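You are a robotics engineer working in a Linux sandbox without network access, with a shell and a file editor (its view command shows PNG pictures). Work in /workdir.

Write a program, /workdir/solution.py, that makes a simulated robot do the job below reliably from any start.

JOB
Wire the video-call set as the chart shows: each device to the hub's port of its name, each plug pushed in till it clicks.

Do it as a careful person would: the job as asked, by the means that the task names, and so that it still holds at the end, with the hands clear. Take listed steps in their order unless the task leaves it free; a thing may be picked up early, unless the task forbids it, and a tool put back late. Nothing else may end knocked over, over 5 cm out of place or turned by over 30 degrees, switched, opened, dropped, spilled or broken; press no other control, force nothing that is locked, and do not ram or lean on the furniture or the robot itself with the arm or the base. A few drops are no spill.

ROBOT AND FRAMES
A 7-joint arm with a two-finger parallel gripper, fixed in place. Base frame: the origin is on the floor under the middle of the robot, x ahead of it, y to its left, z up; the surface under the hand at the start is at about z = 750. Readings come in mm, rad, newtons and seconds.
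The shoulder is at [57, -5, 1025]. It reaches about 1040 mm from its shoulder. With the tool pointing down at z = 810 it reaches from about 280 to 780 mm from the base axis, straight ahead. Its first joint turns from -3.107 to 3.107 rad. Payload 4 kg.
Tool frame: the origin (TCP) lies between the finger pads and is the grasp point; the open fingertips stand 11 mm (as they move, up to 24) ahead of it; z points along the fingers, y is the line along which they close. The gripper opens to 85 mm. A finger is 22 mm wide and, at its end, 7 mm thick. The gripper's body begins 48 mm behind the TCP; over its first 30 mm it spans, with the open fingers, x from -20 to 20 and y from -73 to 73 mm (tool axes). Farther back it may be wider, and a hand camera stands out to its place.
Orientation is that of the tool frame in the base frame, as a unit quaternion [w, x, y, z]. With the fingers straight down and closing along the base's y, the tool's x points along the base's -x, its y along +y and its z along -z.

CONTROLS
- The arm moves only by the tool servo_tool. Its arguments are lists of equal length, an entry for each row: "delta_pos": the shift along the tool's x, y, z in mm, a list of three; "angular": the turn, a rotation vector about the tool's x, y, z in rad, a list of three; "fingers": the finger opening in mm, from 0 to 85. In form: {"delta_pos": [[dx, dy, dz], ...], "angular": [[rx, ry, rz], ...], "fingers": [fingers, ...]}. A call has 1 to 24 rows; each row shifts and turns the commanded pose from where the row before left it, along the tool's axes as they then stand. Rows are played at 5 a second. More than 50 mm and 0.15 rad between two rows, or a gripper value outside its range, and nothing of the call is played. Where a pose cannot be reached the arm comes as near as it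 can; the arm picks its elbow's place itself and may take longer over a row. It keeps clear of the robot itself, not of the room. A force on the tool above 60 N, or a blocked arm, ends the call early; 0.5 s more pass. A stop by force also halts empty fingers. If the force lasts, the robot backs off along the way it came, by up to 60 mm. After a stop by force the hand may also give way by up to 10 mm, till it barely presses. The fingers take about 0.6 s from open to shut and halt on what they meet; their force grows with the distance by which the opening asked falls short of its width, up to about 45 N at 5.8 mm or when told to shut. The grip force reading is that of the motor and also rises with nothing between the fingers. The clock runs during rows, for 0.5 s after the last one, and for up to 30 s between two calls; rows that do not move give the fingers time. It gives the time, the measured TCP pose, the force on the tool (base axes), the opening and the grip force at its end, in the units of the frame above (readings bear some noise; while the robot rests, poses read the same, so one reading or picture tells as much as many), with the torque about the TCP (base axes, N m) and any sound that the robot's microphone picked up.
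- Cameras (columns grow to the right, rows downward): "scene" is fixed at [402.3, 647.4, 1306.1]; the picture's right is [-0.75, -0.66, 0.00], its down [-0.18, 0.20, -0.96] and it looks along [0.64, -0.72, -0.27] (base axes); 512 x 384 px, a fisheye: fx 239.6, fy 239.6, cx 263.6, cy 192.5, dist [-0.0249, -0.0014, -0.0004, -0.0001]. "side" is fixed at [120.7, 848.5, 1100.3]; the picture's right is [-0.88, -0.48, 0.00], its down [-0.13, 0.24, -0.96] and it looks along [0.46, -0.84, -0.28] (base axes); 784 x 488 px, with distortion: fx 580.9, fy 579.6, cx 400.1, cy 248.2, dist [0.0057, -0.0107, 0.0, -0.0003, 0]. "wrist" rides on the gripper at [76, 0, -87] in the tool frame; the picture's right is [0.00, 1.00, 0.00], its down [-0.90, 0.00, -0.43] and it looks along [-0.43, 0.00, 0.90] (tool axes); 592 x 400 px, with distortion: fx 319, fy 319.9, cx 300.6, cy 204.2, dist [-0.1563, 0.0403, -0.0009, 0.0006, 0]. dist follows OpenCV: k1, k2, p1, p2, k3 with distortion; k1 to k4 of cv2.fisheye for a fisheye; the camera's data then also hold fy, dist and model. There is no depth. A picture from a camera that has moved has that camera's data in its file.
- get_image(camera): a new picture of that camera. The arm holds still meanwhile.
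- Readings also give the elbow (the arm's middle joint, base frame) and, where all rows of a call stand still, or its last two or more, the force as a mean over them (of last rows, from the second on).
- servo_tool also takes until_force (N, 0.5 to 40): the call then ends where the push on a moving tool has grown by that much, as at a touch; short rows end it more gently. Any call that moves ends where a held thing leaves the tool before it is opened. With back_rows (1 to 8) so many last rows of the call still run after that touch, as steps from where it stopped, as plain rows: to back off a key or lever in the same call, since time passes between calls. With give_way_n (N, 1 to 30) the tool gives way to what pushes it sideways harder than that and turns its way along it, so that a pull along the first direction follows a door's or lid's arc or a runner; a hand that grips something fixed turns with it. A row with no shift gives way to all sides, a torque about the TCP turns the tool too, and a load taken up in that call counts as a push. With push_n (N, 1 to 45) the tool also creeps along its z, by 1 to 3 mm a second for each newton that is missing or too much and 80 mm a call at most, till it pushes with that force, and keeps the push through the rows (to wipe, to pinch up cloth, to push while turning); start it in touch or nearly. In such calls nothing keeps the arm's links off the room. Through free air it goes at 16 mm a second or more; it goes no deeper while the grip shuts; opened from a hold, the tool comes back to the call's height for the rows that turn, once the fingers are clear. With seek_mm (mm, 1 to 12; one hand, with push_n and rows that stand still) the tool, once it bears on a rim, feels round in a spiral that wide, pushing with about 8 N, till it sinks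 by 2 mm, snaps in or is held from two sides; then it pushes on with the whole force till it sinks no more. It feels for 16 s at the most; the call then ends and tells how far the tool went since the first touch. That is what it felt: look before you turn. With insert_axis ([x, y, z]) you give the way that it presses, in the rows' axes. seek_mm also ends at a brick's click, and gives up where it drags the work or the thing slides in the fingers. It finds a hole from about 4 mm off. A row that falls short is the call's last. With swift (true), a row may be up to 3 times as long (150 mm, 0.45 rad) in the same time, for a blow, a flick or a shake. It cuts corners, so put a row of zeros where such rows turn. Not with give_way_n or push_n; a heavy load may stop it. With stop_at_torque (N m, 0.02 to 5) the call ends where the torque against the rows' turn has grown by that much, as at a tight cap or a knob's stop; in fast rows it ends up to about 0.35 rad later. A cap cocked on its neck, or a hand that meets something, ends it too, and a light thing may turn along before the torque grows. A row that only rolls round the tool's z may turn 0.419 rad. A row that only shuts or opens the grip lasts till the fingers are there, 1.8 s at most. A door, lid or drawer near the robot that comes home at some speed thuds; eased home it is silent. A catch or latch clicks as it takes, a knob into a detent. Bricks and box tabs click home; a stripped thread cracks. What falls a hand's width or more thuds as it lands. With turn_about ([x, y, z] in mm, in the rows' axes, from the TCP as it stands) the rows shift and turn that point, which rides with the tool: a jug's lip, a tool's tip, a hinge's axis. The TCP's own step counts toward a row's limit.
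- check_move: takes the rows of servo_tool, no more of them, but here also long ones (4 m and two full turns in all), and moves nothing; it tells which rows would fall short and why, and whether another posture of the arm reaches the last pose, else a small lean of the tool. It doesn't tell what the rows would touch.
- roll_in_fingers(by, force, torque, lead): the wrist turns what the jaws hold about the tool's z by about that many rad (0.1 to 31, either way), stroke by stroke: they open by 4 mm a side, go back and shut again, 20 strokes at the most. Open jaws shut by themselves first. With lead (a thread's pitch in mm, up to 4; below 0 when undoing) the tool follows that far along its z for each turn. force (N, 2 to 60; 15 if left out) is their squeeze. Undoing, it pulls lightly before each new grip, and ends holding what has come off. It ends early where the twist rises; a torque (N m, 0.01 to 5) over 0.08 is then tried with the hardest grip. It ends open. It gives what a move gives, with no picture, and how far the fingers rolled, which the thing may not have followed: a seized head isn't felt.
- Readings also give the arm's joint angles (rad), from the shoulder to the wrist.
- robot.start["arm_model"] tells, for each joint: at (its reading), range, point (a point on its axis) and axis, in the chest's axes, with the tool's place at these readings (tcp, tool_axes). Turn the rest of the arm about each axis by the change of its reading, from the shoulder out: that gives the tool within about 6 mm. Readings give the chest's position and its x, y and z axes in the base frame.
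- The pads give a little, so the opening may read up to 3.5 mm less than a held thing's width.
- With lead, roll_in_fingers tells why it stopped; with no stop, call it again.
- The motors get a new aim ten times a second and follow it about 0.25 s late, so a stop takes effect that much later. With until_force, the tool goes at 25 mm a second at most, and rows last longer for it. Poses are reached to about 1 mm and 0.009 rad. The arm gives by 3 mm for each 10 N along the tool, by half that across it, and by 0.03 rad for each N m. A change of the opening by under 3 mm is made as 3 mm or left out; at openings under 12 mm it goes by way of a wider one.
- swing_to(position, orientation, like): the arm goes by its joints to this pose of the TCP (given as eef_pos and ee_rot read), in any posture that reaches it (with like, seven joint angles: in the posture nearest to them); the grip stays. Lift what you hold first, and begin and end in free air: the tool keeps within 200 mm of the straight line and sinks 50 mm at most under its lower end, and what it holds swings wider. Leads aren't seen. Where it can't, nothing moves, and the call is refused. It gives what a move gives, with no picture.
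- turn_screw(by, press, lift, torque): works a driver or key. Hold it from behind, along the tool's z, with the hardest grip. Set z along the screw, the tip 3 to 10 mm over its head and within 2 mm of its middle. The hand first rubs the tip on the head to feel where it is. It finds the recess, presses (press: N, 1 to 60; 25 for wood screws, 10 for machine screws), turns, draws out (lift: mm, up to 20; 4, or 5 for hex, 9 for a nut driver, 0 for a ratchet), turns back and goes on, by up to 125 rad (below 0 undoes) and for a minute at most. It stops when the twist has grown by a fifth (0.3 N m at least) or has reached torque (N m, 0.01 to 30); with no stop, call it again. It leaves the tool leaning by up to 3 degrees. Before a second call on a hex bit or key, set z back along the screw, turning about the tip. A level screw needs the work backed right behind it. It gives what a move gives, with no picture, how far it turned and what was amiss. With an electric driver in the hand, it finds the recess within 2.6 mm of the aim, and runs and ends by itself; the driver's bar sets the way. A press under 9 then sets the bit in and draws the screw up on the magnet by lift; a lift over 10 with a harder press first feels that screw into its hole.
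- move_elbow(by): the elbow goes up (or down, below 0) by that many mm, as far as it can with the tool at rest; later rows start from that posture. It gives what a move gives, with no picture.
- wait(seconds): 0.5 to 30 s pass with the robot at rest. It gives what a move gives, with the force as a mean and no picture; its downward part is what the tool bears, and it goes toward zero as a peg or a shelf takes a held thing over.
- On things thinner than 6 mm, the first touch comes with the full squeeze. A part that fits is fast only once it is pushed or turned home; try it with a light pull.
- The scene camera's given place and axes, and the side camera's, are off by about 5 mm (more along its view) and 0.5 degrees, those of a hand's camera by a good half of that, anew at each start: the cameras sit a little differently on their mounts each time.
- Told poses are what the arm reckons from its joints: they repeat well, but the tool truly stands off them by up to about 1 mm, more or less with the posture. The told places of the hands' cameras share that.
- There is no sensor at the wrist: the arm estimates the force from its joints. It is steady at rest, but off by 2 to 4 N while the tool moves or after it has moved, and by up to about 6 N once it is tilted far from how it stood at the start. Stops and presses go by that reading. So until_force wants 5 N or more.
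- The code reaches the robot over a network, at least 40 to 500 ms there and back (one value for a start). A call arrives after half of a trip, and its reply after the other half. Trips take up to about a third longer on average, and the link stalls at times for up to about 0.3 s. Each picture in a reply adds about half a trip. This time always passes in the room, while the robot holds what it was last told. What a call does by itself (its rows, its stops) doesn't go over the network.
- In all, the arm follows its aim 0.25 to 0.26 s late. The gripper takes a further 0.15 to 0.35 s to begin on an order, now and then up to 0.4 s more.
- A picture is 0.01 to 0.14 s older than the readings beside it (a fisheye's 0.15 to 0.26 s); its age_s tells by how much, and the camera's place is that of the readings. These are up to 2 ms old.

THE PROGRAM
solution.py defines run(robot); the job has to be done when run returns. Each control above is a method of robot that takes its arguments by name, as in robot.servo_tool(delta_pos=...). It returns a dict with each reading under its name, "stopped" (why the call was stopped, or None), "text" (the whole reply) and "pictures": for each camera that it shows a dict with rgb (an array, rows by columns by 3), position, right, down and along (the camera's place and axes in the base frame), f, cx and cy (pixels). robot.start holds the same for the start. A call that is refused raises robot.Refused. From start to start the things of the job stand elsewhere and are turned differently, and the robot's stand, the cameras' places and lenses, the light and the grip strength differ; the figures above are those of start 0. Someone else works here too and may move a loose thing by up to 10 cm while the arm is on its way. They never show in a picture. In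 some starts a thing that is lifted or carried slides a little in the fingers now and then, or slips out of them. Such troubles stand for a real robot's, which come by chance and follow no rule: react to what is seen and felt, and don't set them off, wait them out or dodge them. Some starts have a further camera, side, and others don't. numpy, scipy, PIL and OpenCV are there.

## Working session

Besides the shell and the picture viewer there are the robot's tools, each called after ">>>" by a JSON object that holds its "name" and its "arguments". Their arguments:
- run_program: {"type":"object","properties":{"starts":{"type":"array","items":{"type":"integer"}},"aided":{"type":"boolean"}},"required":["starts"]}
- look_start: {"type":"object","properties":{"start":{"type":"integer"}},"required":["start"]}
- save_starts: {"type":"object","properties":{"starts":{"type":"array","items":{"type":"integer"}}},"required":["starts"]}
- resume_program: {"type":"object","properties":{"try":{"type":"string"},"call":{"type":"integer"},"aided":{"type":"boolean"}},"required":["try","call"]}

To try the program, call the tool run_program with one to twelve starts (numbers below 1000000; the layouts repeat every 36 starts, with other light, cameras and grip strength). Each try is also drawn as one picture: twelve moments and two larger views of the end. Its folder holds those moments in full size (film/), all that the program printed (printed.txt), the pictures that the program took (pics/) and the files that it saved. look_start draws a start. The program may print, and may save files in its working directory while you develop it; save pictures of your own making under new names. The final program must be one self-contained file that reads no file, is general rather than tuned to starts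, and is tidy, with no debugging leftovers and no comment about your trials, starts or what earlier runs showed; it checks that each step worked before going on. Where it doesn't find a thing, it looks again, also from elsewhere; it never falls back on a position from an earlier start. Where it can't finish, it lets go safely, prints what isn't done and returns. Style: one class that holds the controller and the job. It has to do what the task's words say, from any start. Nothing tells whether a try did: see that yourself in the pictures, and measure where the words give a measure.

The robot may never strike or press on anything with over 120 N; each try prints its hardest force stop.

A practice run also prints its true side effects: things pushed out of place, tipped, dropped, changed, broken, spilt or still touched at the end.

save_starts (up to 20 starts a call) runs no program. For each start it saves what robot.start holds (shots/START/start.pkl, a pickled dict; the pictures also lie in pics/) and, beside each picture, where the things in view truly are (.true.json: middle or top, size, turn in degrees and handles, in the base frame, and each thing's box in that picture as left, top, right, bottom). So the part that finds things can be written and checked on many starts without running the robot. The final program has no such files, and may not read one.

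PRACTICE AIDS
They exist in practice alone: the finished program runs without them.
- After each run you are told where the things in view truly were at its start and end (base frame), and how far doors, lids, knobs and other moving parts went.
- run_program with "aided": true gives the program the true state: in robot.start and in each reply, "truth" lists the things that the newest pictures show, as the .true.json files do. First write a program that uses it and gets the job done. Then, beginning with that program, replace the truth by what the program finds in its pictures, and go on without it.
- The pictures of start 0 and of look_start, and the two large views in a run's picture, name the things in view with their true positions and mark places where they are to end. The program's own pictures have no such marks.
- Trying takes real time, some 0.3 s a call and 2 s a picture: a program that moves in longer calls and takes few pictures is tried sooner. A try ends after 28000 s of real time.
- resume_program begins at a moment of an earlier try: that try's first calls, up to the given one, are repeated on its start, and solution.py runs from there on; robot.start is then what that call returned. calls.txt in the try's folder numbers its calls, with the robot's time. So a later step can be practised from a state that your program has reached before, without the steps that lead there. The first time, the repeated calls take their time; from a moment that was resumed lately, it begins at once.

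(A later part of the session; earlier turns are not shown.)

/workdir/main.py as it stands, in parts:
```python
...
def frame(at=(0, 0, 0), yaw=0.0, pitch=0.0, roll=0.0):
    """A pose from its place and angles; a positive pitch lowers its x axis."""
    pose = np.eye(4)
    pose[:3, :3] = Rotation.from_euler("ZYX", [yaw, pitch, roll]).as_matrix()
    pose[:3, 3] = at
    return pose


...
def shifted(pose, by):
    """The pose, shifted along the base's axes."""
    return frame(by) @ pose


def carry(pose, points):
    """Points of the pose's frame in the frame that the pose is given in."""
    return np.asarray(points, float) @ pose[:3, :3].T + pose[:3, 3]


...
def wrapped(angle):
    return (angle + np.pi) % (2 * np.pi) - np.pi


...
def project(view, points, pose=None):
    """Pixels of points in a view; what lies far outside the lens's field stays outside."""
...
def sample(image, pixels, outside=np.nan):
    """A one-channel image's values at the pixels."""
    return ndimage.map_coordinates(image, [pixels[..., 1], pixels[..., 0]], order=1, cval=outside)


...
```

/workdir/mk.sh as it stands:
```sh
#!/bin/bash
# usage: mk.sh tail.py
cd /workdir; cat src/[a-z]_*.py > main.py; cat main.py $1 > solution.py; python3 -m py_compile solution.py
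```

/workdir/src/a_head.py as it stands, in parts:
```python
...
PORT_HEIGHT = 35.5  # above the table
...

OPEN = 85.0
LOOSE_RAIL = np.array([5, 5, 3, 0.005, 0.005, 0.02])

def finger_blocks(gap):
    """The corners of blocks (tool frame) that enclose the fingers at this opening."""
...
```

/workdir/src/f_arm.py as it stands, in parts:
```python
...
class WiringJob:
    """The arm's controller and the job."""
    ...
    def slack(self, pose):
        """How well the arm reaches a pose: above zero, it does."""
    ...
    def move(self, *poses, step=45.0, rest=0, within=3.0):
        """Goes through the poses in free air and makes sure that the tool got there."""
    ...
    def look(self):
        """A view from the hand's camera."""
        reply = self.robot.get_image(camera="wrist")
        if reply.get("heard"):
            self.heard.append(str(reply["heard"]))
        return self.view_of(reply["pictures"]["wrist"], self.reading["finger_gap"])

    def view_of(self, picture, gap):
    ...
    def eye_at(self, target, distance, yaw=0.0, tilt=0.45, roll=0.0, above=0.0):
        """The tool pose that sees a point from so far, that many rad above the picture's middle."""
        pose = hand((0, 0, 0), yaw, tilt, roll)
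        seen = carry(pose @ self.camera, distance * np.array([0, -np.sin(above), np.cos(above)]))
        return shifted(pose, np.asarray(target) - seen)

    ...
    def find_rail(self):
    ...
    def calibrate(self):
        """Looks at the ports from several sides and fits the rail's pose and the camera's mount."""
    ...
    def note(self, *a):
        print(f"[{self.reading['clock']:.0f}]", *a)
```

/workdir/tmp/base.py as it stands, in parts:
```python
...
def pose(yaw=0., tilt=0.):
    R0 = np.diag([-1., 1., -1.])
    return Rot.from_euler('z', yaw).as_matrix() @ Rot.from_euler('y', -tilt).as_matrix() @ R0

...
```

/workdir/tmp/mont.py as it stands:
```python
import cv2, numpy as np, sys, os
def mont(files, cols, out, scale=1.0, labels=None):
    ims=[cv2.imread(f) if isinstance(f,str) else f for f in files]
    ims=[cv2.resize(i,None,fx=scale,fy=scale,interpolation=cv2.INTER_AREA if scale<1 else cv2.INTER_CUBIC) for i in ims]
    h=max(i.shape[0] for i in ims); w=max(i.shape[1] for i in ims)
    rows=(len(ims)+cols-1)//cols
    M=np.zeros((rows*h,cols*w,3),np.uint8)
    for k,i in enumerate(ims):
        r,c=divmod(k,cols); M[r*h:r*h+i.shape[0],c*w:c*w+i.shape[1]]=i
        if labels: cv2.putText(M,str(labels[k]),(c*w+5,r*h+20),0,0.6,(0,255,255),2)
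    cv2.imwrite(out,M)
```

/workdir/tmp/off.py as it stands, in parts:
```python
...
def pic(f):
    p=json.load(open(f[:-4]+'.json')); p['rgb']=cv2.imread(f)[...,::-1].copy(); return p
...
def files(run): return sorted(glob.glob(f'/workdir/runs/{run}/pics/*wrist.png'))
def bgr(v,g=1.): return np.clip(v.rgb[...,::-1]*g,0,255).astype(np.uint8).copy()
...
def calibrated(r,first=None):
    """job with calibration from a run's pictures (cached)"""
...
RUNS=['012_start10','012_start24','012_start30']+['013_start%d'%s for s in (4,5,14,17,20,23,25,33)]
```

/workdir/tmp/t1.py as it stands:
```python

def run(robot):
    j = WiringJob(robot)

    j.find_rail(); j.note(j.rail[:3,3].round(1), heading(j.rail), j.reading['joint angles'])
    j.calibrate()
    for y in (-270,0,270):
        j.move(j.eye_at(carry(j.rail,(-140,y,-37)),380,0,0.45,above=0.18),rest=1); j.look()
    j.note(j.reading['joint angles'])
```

View /workdir/tmp/a.png

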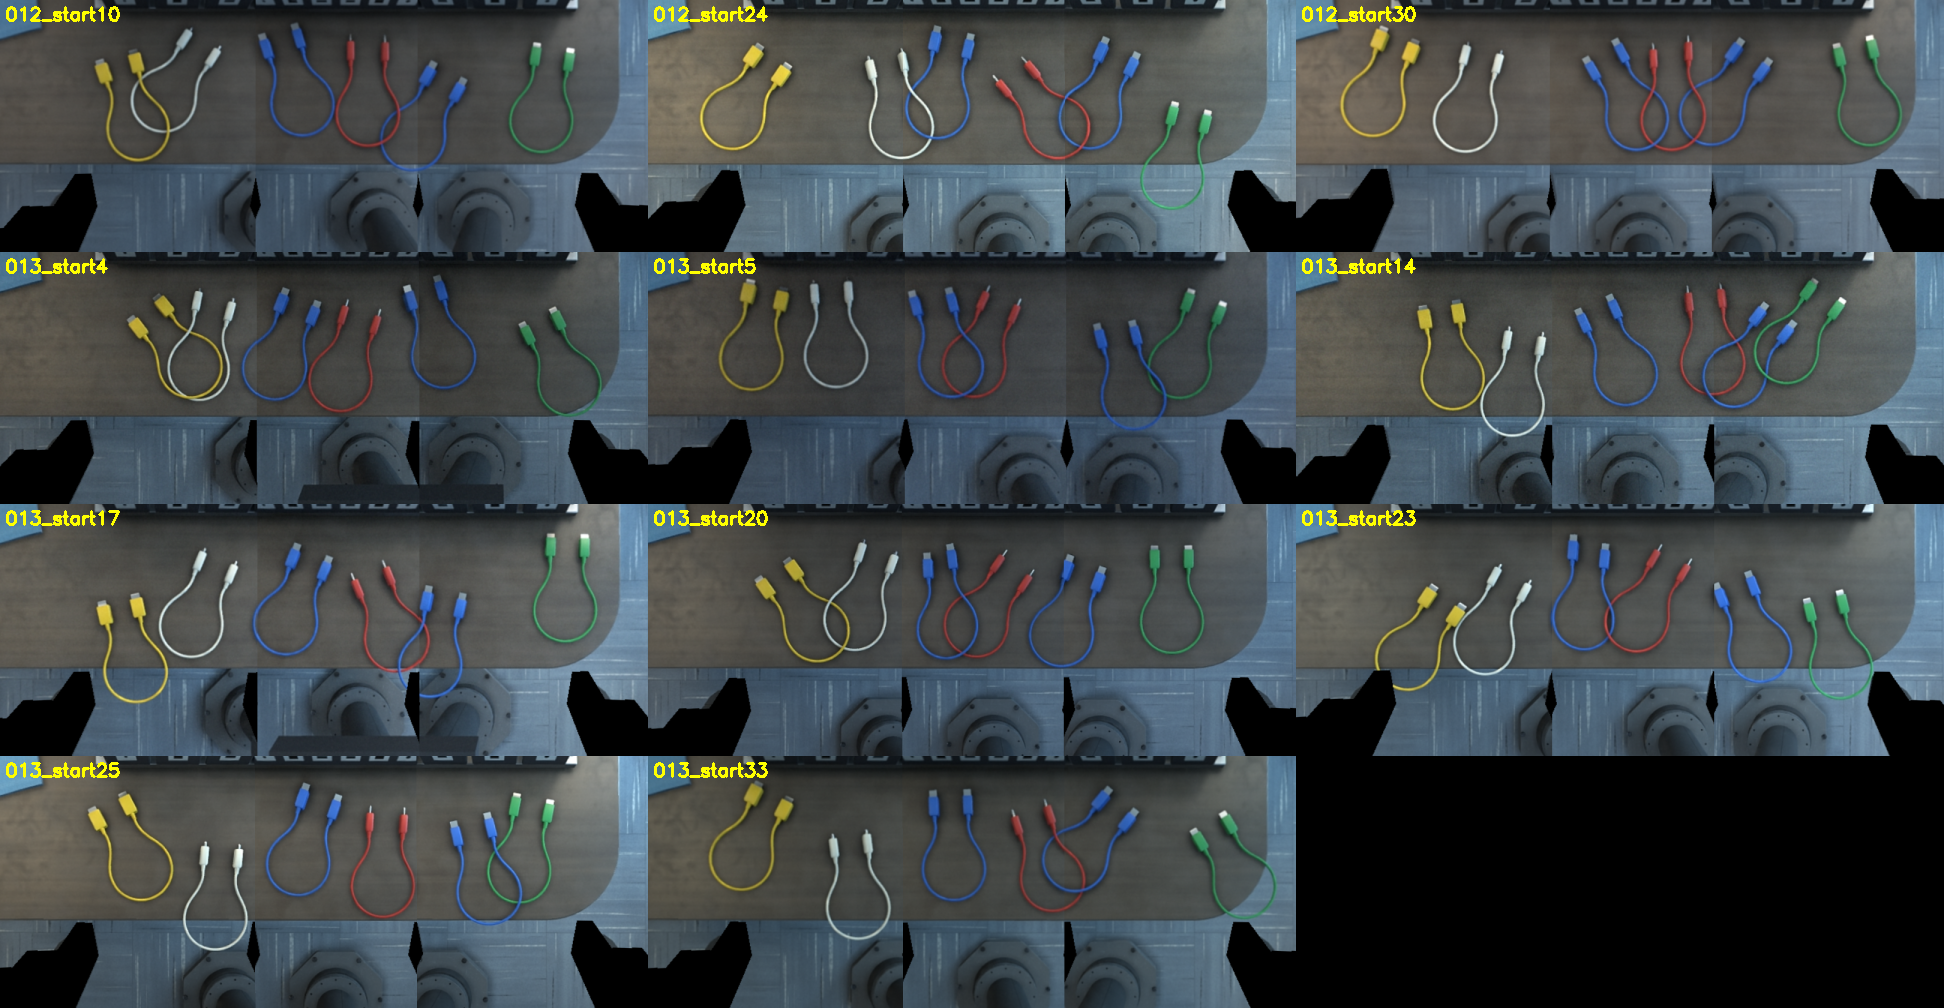

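```bash
cd /workdir && cat > tmp/x.py <<'E'
from off import *
def hues(rgb):
    r,g,b=np.moveaxis(rgb,-1,0)
    return dict(red=r-np.maximum(g,b),green=g-np.maximum(r,b),blue=b-np.maximum(r,g),yellow=np.minimum(r,g)-b,white=rgb.min(-1))
rows=[]
for r in ['012_start24','013_start5','013_start17','012_start10']:
    j=calibrated(r)
    vs=[j.view_of(pic(f),85) for f in files(r)[-3:]]
    xs=np.arange(20,-400,-1.);ys=np.arange(560,-520,-1.)
    g=carry(j.rail,np.stack(np.meshgrid(xs,ys,[-PORT_HEIGHT+4],indexing='ij'),-1)[:,:,0])
    best=np.argmin([abs(g[...,1]-v.pose[1,3]) for v in vs],0)
    out={}
    for k,v in enumerate(vs):
        p=project(v,g).astype(np.float32)
        im=cv2.remap(v.rgb,p[...,0],p[...,1],cv2.INTER_LINEAR,borderMode=cv2.BORDER_REPLICATE)
        bg=cv2.medianBlur(im.astype(np.uint8),51).astype(np.float32)
        level=np.median(im[60:250,abs(g[0,:,1]-v.pose[1,3])<250].reshape(-1,3),axis=0)
        H=hues(im/level);B=hues(bg/level)
        for c in H:
            out.setdefault(c,np.zeros(g.shape[:2],np.float32))[best==k]=(H[c]-np.maximum(B[c],0))[best==k]
    print(r,level,{c:np.percentile(out[c][45:],[90,99,99.5,99.9]).round(2).tolist() for c in out})
    rows+=[cv2.cvtColor(np.clip(out[c]*200,0,255).astype(np.uint8),cv2.COLOR_GRAY2BGR) for c in ('green','blue','yellow','white')]
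mont(rows,4,'/workdir/tmp/a.png',0.46)
E
cd tmp && time python3 x.py
```

```text
012_start24 [94.082 94.324 85.591] {'red': [0.01, 0.21, 0.68, 1.11], 'green': [-0.01, 0.02, 0.32, 0.56], 'blue': [0.02, 0.79, 1.01, 1.12], 'yellow': [0.01, 0.27, 0.95, 1.27], 'white': [0.07, 0.74, 1.02, 1.57]}
013_start5 [58.5   60.094 59.68 ] {'red': [0.01, 0.23, 0.68, 1.12], 'green': [-0.01, 0.05, 0.37, 0.6], 'blue': [0.03, 0.82, 1.07, 1.27], 'yellow': [0.01, 0.32, 0.99, 1.32], 'white': [0.08, 0.8, 1.13, 1.65]}
013_start17 [85.969 86.159 81.042] {'red': [0.01, 0.21, 0.61, 1.04], 'green': [-0.01, 0.08, 0.37, 0.52], 'blue': [0.03, 0.8, 1.04, 1.2], 'yellow': [0.0, 0.17, 0.98, 1.39], 'white': [0.07, 0.83, 1.06, 1.62]}
012_start10 [71.66  71.469 68.473] {'red': [0.01, 0.22, 0.7, 1.08], 'green': [-0.01, 0.09, 0.41, 0.62], 'blue': [0.02, 0.82, 1.07, 1.23], 'yellow': [0.0, 0.32, 1.01, 1.36], 'white': [0.07, 0.76, 1.01, 1.53]}
real	0m2.094s
user	0m2.012s
sys	0m0.207s
```

View /workdir/tmp/a.png

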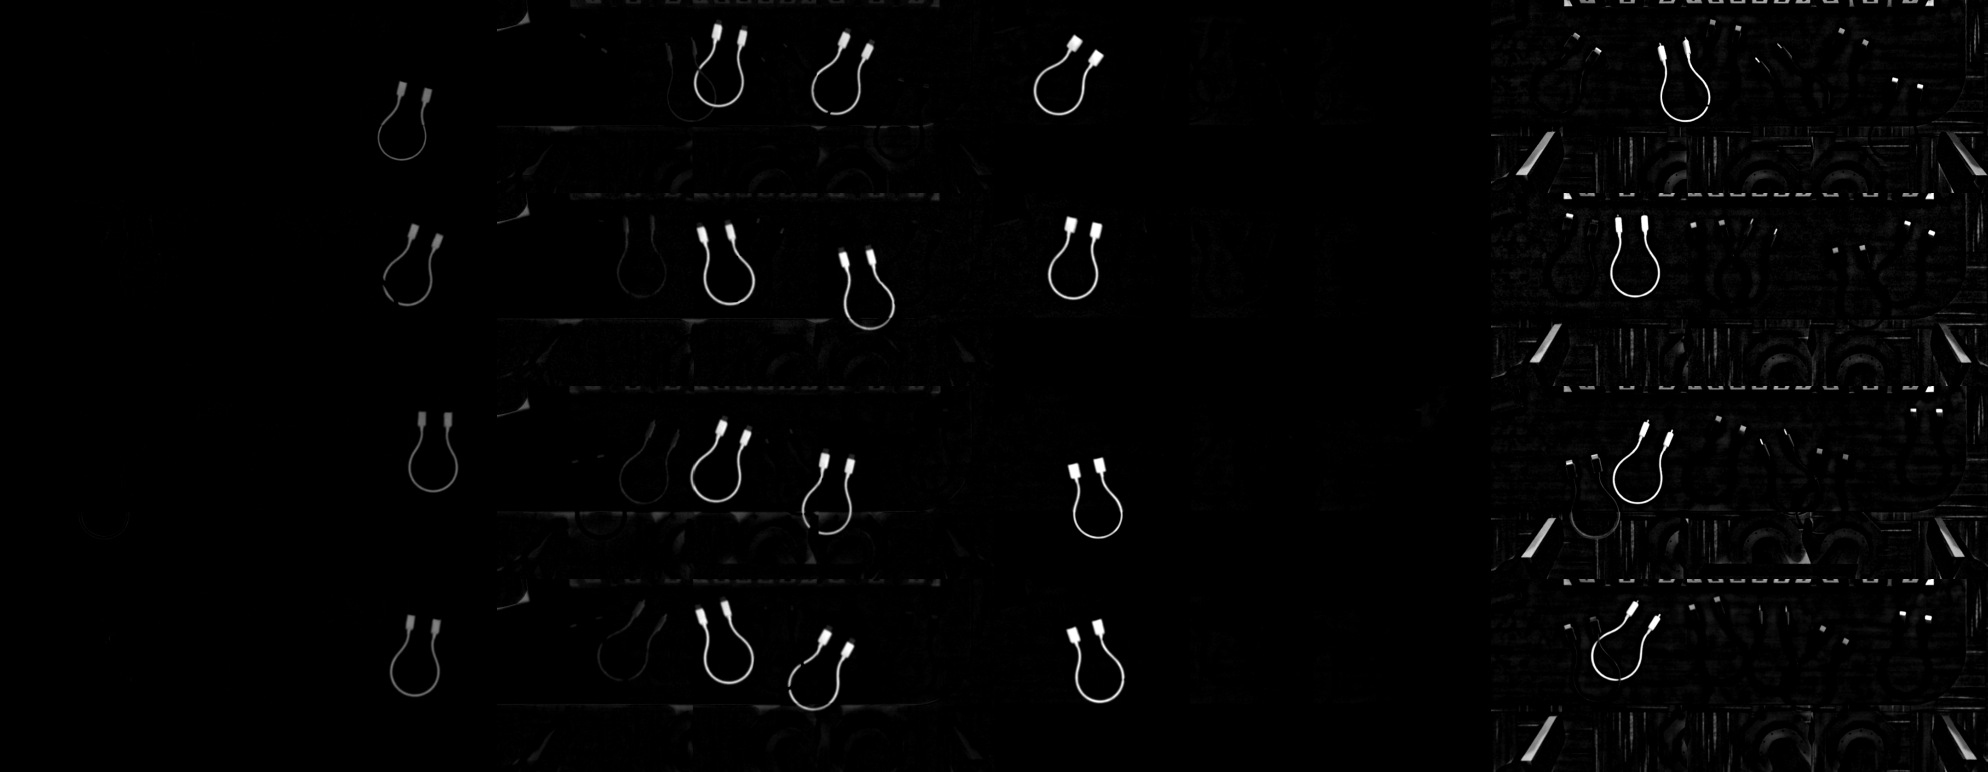

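```bash
cd /workdir && python3 - <<'E'
s=open('src/a_head.py').read()
s=s.replace('''OPEN = 85.0
''','''# The plugs: the body's length, width and height, the tip's length, whether the body is round,
# and how strongly its colour stands out from the table's.
KINDS = {
    "red": Record(length=30.0, width=12.0, height=12.0, tip=14.0, round=True, vivid=1.1),
    "blue": Record(length=30.0, width=15.0, height=13.0, tip=13.0, round=False, vivid=1.1),
    "yellow": Record(length=30.0, width=20.0, height=11.0, tip=9.0, round=False, vivid=1.3),
    "green": Record(length=30.0, width=16.0, height=10.0, tip=9.0, round=False, vivid=0.57),
    "white": Record(length=30.0, width=13.0, height=13.0, tip=10.0, round=True, vivid=1.55),
}
RELIEF = 10.0  # length of the sleeve between a plug's body and its cable
CABLE = 325.0

# The top view of the table (rail frame), at a millimetre a cell.
PLAN_X, PLAN_Y = np.arange(-420.0, 0.0), np.arange(-560.0, 640.0)

OPEN = 85.0
''')
open('src/a_head.py','w').write(s)
E
cat > src/d_leads.py <<'E'

# ----------------------------------------------------------------------------- seeing the leads
def hues(rgb):
    """How much of each lead's colour there is, with the table as grey 1 and a plug near 1."""
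    r, g, b = np.moveaxis(rgb, -1, 0)
    raw = dict(red=r - np.maximum(g, b), green=g - np.maximum(r, b), blue=b - np.maximum(r, g),
               yellow=np.minimum(r, g) - b, white=rgb.min(-1))
    return {colour: raw[colour] / kind.vivid for colour, kind in KINDS.items()}


def table_colour(view, rail):
    grid = np.stack(np.meshgrid(np.arange(-240.0, -15, 5), np.arange(-400.0, 400, 5), [-PORT_HEIGHT]), -1)
    pixels = project(view, carry(rail, grid.reshape(-1, 3)))
    pixels = pixels[sample(view.free, pixels, 0) > 0.99].astype(int)
    shown = view.rgb[pixels[:, 1], pixels[:, 0]] if len(pixels) > 50 else view.rgb.reshape(-1, 3)
    return np.median(shown, 0) + 1


def top_view(views, rail):
    """Maps of each colour on the table, every place taken from the view that sees it best."""
    grid = np.stack(np.meshgrid(PLAN_X, PLAN_Y, [4 - PORT_HEIGHT], indexing="ij"), -1)[:, :, 0]
    grid = carry(rail, grid)
    maps = {colour: np.zeros(grid.shape[:2], np.float32) for colour in KINDS}
    nearest = np.full(grid.shape[:2], np.inf)
    for view in views:
        pixels = project(view, grid).astype(np.float32)
        rgb = cv2.remap(view.rgb, pixels, None, cv2.INTER_LINEAR, borderMode=cv2.BORDER_REPLICATE)
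        seen = cv2.remap(view.free, pixels, None, cv2.INTER_NEAREST) > 0
        far = np.where(seen, np.abs(grid[..., 1] - view.pose[1, 3]), np.inf)
        level = table_colour(view, rail)
        found, ground = hues(rgb / level), hues(cv2.medianBlur(rgb.astype(np.uint8), 51) / level)
        for colour in KINDS:
            rise = np.clip(found[colour] - np.maximum(ground[colour], 0), 0, 1)
            maps[colour] = np.where(far < nearest, rise, maps[colour]).astype(np.float32)
        nearest = np.minimum(nearest, far)
    return maps, np.isfinite(nearest)


def read(image, points, outside=0.0):
    """A top view's values at points of the rail's frame."""
    cells = np.moveaxis(np.asarray(points)[..., :2] - [PLAN_X[0], PLAN_Y[0]], -1, 0)
    return ndimage.map_coordinates(image, cells.reshape(2, -1), order=1, cval=outside).reshape(cells.shape[1:])


def unit(angle):
    return np.stack([np.cos(angle), np.sin(angle)], -1)


def patch(xs, ys):
    return np.stack(np.meshgrid(xs, ys), -1).reshape(-1, 2)


def placed(points, at, yaw):
    """Points of a flat frame at each of the places and yaws."""
    yaw = np.asarray(yaw)[..., None]
    return (np.asarray(at)[..., None, :] + points[:, :1] * unit(yaw)
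            + points[:, 1:] * unit(yaw + np.pi / 2))


def match_plug(image, kind, at):
    """The place and yaw near a point where a plug's outline fits best, and how well."""
    x, y = kind.length / 2, kind.width / 2
    parts = ((1.0, patch(np.linspace(2 - x, x - 2, 7), [1.5 - y, 0, y - 1.5])),
             (-0.5, patch(np.linspace(2 - x, x - 2, 5), [-y - 3, y + 3])),
             (-0.2, patch([x + 2.5, -x - 3.5], [-y, y])),
             (0.4, patch(-x - np.array([4.0, 9, 14, 19]), [0])),
             (-0.2, patch(x + np.array([3.0, 13, 17]), [0])))
    points = np.concatenate([part for _, part in parts])
    weights = np.concatenate([np.full(len(part), share / len(part)) for share, part in parts])
    best = np.r_[at, 0.0]
    for shifts, turns in ((np.arange(-8, 9, 2), np.arange(36) * np.pi / 18),
                          (np.arange(-2, 2.1, 0.5), np.linspace(-0.15, 0.15, 11))):
        trials = best + np.stack(np.meshgrid(shifts, shifts, turns), -1).reshape(-1, 3)
        scores = read(image, placed(points, trials[:, :2], trials[:, 2])) @ weights
        best = trials[np.argmax(scores)]
    fill = read(image, placed(parts[0][1], best[:2], best[2])).mean()
    return best[:2], float(wrapped(best[2])), float(min(scores.max(), 1.3 * fill))


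def find_plugs(maps):
    """All plugs that lie in the top view."""
    plugs = []
    for colour, kind in KINDS.items():
        thick = cv2.GaussianBlur(cv2.erode(maps[colour], np.ones((5, 5))), (0, 0), 2.5)
        peaks = (thick > 0.35) & (thick == cv2.dilate(thick, np.ones((13, 13))))
        seeds = sorted(np.argwhere(peaks), key=lambda cell: -thick[tuple(cell)])[:14]
        found = [match_plug(maps[colour], kind, cell + [PLAN_X[0], PLAN_Y[0]]) for cell in seeds]
        for at, yaw, score in sorted(found, key=lambda match: -match[2]):
            taken = [point for plug in plugs for point in
                     (plug.at, plug.at + unit(plug.yaw) * (20 if colour != plug.colour else 8),
                      plug.at - 8 * unit(plug.yaw))]
            if score > 0.6 and all(np.linalg.norm(at - point) > 11 for point in taken):
                plugs.append(Record(colour=colour, kind=kind, at=at, yaw=yaw, score=score))
    return plugs


def rear(plug):
    return plug.at - unit(plug.yaw) * (plug.kind.length / 2 + RELIEF)


def trace(maps, plug, goals, step=5.0):
    """Follows a plug's cable. Gives its course and which of the goal points it ends at, if any."""
    own = cv2.GaussianBlur(maps[plug.colour], (0, 0), 1.0)
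    cover = np.max([maps[colour] for colour in KINDS if colour != plug.colour], 0)
    gains = np.maximum(np.minimum(own, 0.3) + 0.5 * own, 0.4 * np.minimum(cover, 0.5)) - 0.25
    turns = np.linspace(-0.48, 0.48, 17)
    paths, yaw, bend, score = rear(plug)[None, None], np.array([plug.yaw + np.pi]), np.zeros(1), np.zeros(1)
    best, ended = (-np.inf, paths[0]), (0.0, None, None)
    for count in range(1, int((CABLE + 50) / step)):
        parent, turn = np.repeat(np.arange(len(yaw)), len(turns)), np.tile(turns, len(yaw))
        yaw = yaw[parent] + turn
        at = paths[parent, -1] + step * unit(yaw)
        score = score[parent] + read(gains, at, -0.25) - 2 * turn ** 2 - 2 * (turn - bend[parent]) ** 2
        order = np.argsort(-score)
        keys = np.round(at[order] / 2) @ [1, 1e3] + 1e6 * np.round(yaw[order] / 0.2)
        keep = order[np.sort(np.unique(keys, return_index=True)[1])[:150]]
        paths = np.concatenate([paths[parent[keep]], at[keep, None]], 1)
        yaw, bend, score = yaw[keep], turn[keep], score[keep]
        if score[0] > best[0]:
            best = (score[0], paths[0])
        for index, goal in enumerate(goals if count * step > CABLE - 60 else ()):
            off = np.linalg.norm(paths[:, -1] - goal, axis=1)
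            rating = np.where(off < 6, score / count - 0.01 * off, 0)
            if rating.max() > max(ended[0], 0.08):
                ended = (rating.max(), paths[np.argmax(rating)], index)
    return ended[1:] if ended[2] is not None else (best[1], None)


def lies_over(maps, upper, lower):
    """Above zero where the first lead lies on the second, below zero where it lies under it."""
    def dense(path):
        return ndimage.zoom(path, (5, 1), order=1)

    def shown(lead, path, near):
        values = read(maps[lead.colour], path)
        return np.mean(np.minimum(values[near] / np.median(values), 1))

    a, b = dense(upper.course), dense(lower.course)
    apart = np.linalg.norm(a[:, None] - b, axis=2)
    if apart.min() > 2:
        return 0.0
    return shown(upper, a, apart.min(1) <= 2) - shown(lower, b, apart.min(0) <= 2)
E
./mk.sh tmp/t1.py
cat >> tmp/off.py <<'E'
COL=dict(red=(0,0,255),blue=(255,120,0),green=(0,200,0),yellow=(0,220,255),white=(255,255,255))
def px(p): 
    p=np.asarray(p); return np.round(np.stack([PLAN_Y[-1]-p[...,1],PLAN_X[-1]-p[...,0]],-1)).astype(np.int32)
def planimg(maps):
    return np.clip(sum(maps[c][::-1,::-1,None]*np.array(COL[c])*0.6 for c in maps),0,255).astype(np.uint8).copy()
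E
cat > tmp/x.py <<'E'
from off import *
import time
ims=[]
for r in RUNS:
    j=calibrated(r)
    vs=[j.view_of(pic(f),85) for f in files(r)[-3:]]
    t=time.time();maps,seen=top_view(vs,j.rail);t1=time.time();plugs=find_plugs(maps);t2=time.time()
    im=planimg(maps);leads=[];used=set()
    for k,p in enumerate(plugs):
        cv2.arrowedLine(im,tuple(px(p.at)),tuple(px(p.at+30*unit(p.yaw))),(255,0,255),1)
        if k in used: continue
        others=[i for i,q in enumerate(plugs) if q.colour==p.colour and i!=k]
        path,e=trace(maps,p,[rear(plugs[i]) for i in others])
        if e is not None: used.add(others[e])
        cv2.polylines(im,[px(path)],False,(0,255,0) if e is not None else (0,0,255),1)
        leads.append(Record(colour=p.colour,course=np.r_[[p.at+15*unit(p.yaw)],np.linspace(p.at+10*unit(p.yaw),path[0],7)[:-1],path],n=len(path),e=e))
    print(r,len(plugs),round(min(p.score for p in plugs),2),[(l.colour[0],l.n,l.e) for l in leads],[(a.colour,b.colour,round(float(lies_over(maps,a,b)),2)) for a in leads for b in leads if a is not b and lies_over(maps,a,b)>0],np.round([t1-t,t2-t1,time.time()-t2],1))
    ims.append(im[:380,130:1100])
mont(ims,3,'/workdir/tmp/a.png',0.68,RUNS)
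E
cd tmp && time python3 x.py
```

```text
012_start10 12 1.02 [('r', 68, 0), ('b', 68, 1), ('b', 68, 2), ('y', 68, 0), ('g', 67, 0), ('w', 68, 0)] [('red', 'blue', 0.81), ('yellow', 'white', 0.65)] [0.4 0.1 0.3]
012_start24 12 0.88 [('r', 67, 0), ('b', 68, 0), ('b', 68, 2), ('y', 67, 0), ('g', 66, 0), ('w', 68, 0)] [('red', 'blue', 0.02), ('blue', 'white', 0.0)] [0.4 0.2 0.3]
012_start30 12 0.98 [('r', 68, 0), ('b', 68, 2), ('b', 68, 1), ('y', 67, 0), ('g', 68, 0), ('w', 68, 0)] [('red', 'blue', 0.76), ('blue', 'red', 0.16)] [0.4 0.1 0.3]
013_start4 12 1.12 [('r', 68, 0), ('b', 68, 1), ('b', 69, 2), ('y', 68, 0), ('g', 67, 0), ('w', 68, 0)] [('yellow', 'white', 0.36)] [0.4 0.1 0.3]
013_start5 12 1.12 [('r', 68, 0), ('b', 68, 0), ('b', 68, 2), ('y', 68, 0), ('g', 68, 0), ('w', 68, 0)] [('blue', 'green', 0.97), ('blue', 'red', 0.98)] [0.3 0.1 0.3]
013_start14 12 1.06 [('r', 68, 0), ('b', 68, 1), ('b', 68, 2), ('y', 68, 0), ('g', 68, 0), ('w', 67, 0)] [('blue', 'red', 0.9), ('green', 'blue', 0.78)] [0.4 0.1 0.3]
013_start17 12 1.06 [('r', 68, 0), ('b', 68, 2), ('b', 68, 1), ('y', 67, 0), ('g', 68, 0), ('w', 68, 0)] [('blue', 'red', 0.89)] [0.4 0.2 0.3]
013_start20 12 1.14 [('r', 68, 0), ('b', 68, 1), ('b', 68, 2), ('y', 68, 0), ('g', 68, 0), ('w', 69, 0)] [('blue', 'red', 0.96), ('yellow', 'white', 0.0)] [0.4 0.1 0.4]
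013_start23 12 1.1 [('r', 68, 0), ('b', 68, 0), ('b', 68, 2), ('y', 67, 0), ('g', 66, 0), ('w', 68, 0)] [('blue', 'red', 0.15)] [0.4 0.2 0.3]
013_start25 12 1.15 [('r', 68, 0), ('b', 68, 1), ('b', 68, 2), ('y', 68, 0), ('g', 68, 0), ('w', 67, 0)] [('blue', 'green', 0.95)] [0.4 0.2 0.3]
013_start33 12 1.08 [('r', 68, 0), ('b', 68, 0), ('b', 68, 2), ('y', 67, 0), ('g', 66, 0), ('w', 68, 0)] [('blue', 'red', 0.22)] [0.4 0.1 0.3]
real	0m10.402s
user	0m10.148s
sys	0m0.480s
```

View /workdir/tmp/a.png

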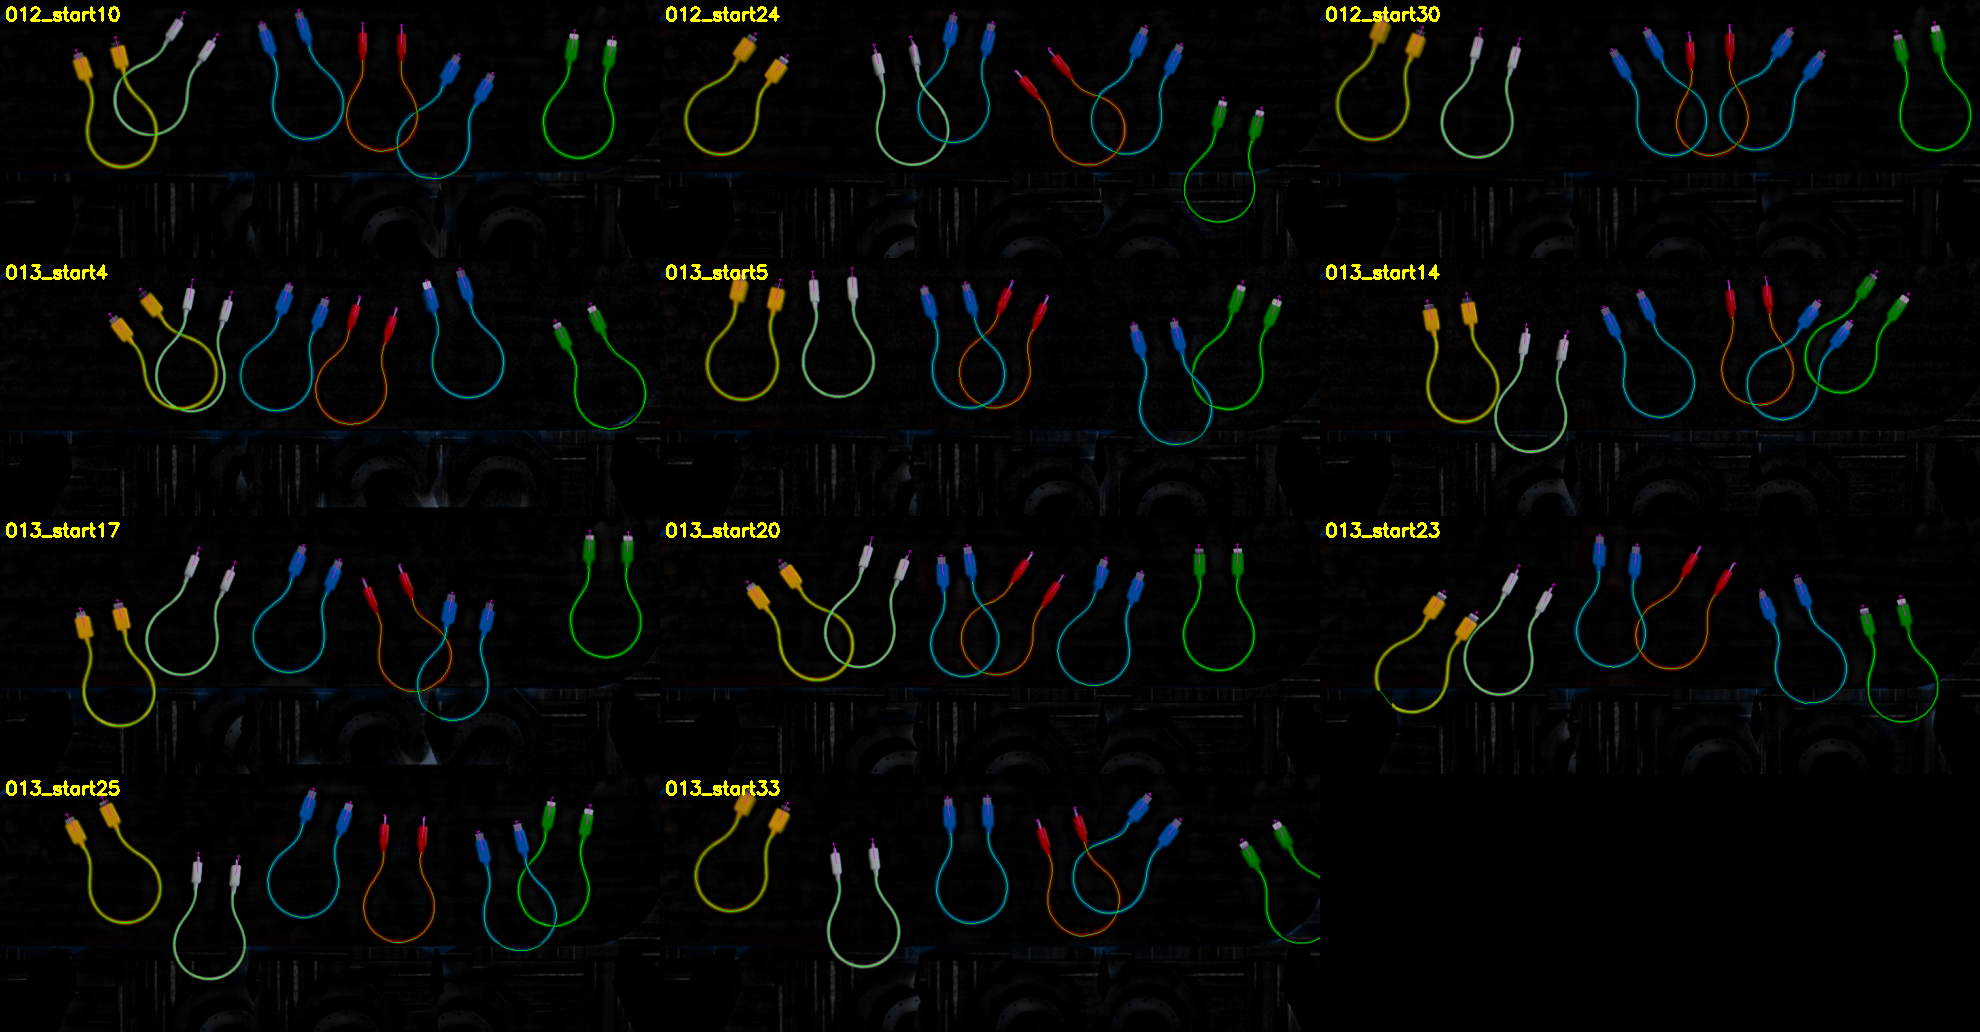

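```bash
cd /workdir && sed -i 's/^CABLE = 325.0/CABLE = 335.0/' src/a_head.py && head -8 runs/013_start20/calls.txt | cut -c1-200; tail -3 runs/013_start20/calls.txt | cut -c1-200
cat > tmp/t2.py <<'E'

def run(robot):
    j = WiringJob(robot)
    j.find_rail(); j.calibrate()
    vs=[]
    for y in (-270,0,270):
        j.move(j.eye_at(carry(j.rail,(-140,y,-37)),380,0,0.45,above=0.18),rest=1); vs.append(j.look())
    maps,_=top_view(vs,j.rail); plugs=find_plugs(maps)
    for c in KINDS:
        p=next(p for p in plugs if p.colour==c)
        at=carry(j.rail,(*p.at,-30))
        for yaw,tilt,roll,d in ((0,.61,0,150),(0,.4,.55,160),(0,.4,-.55,160),(1.2,1.0,0,170)):
            pose=j.eye_at(at,d,p.yaw*.5+yaw,tilt,roll,above=0.12)
            if j.slack(pose)<0: pose=j.eye_at(at,d,p.yaw*.5-yaw,tilt,roll,above=0.12)
            low=min(carry(pose,b)[:,2].min() for b in finger_blocks(85))
            pose=shifted(pose,(0,0,max(0,768-low)))
            j.move(shifted(j.aim,(0,0,60)),shifted(pose,(0,0,70)),pose,rest=2); j.look()
        j.note(c,p.at,p.yaw)
E
./mk.sh tmp/t2.py
```

```text
1 9.8 s swing_to
2 11.8 s servo_tool
3 11.9 s get_image
4 14.1 s servo_tool
5 14.2 s get_image
6 16.8 s servo_tool
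7 17.0 s get_image
8 19.5 s servo_tool
23 36.5 s get_image
24 38.8 s servo_tool
25 38.9 s get_image
```

>>> {"name": "run_program", "arguments": {"starts": [25]}}

```text
start 25: the program ran to its end; ended at 138 s after 65 calls; force stops 0; side effects: none; picture: runs/014_start25/film.png
truly, at the start (base frame, mm): red lead middle [521.0, -78.0, 753.0]; red plug middle [623.0, -56.0, 756.0], turned -93.0 degrees; red plug middle [620.0, -112.0, 756.0], turned -93.0 degrees; blue lead middle [558.0, 62.0, 753.0]; blue plug middle [661.0, 56.0, 756.0], turned -109.0 degrees; blue plug middle [642.0, 3.0, 756.0], turned -109.0 degrees; yellow lead middle [549.0, 329.0, 752.0]; yellow plug middle [624.0, 397.0, 755.0], turned -64.0 degrees; yellow plug middle [648.0, 347.0, 755.0], turned -64.0 degrees; green lead middle [545.0, -307.0, 752.0]; green plug middle [646.0, -298.0, 755.0], turned -101.0 degrees; green plug middle [635.0, -353.0, 755.0], turned -101.0 degrees; blue lead middle [508.0, -254.0, 754.0]; blue plug middle [597.0, -203.0, 756.0], turned -78.0 degrees; blue plug middle [611.0, -258.0, 757.0], turned -76.0 degrees; white lead middle [465.0, 201.0, 752.0]
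truly, at the end (base frame, mm): red lead middle [521.0, -78.0, 753.0]; red plug middle [623.0, -56.0, 756.0], turned -93.0 degrees; red plug middle [620.0, -112.0, 756.0], turned -93.0 degrees; blue lead middle [558.0, 62.0, 753.0]; blue plug middle [661.0, 56.0, 756.0], turned -109.0 degrees; blue plug middle [642.0, 3.0, 756.0], turned -109.0 degrees; yellow lead middle [549.0, 329.0, 752.0]; yellow plug middle [624.0, 397.0, 755.0], turned -64.0 degrees; yellow plug middle [648.0, 347.0, 755.0], turned -64.0 degrees; green lead middle [545.0, -307.0, 752.0]; green plug middle [646.0, -298.0, 755.0], turned -101.0 degrees; green plug middle [635.0, -353.0, 755.0], turned -101.0 degrees; blue lead middle [508.0, -254.0, 754.0]; blue plug middle [597.0, -203.0, 756.0], turned -78.0 degrees; blue plug middle [611.0, -258.0, 757.0], turned -76.0 degrees; white lead middle [465.0, 201.0, 752.0]
[12] rail 4.9214344 256 [ 7.138e+02 -5.000e-01  7.831e+02]
[33] calib [0.0784, 2.4523, -2.7111, 0.0006, 0.002, -0.0012] 0.07 0.07 [711.2, -0.6, 785.9]
[63] red [-89. -56.] -0.029999999999999805
[81] blue [-113. -201.] 0.2345329251994328
[101] yellow [-85.5 397.5] 0.4935987755982989
[120] green [ -74.5 -352.5] -0.2045329251994339
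[137] white [-144.5  219. ] -0.06000000000000005
```

```bash
cd /workdir && cat > tmp/x.py <<'E'
from off import *
r='014_start25';j=calibrated(r)
fs=files(r)[-20:]
P=dict(red=(-89,-56,-.03),blue=(-113,-201,.2345),yellow=(-85.5,397.5,.4936),green=(-74.5,-352.5,-.2045),white=(-144.5,219,-.06))
ims=[]
for k,c in enumerate(KINDS):
    for f in fs[4*k:4*k+4]:
        v=j.view_of(pic(f),85)
        u,w=project(v,carry(j.rail,(*P[c][:2],-30))).astype(int)
        ims.append(bgr(v,1.1)[w-75:w+75,u-75:u+75])
ims=[ims[4*k+i] for i in range(4) for k in range(5)]
mont(ims,5,'/workdir/tmp/a.png',2.4)
E
cd tmp && python3 x.py
```

```text
[0] calib [0.0784, 2.4523, -2.7111, 0.0006, 0.002, -0.0012] 0.07 0.07 [711.2, -0.6, 785.9]
```

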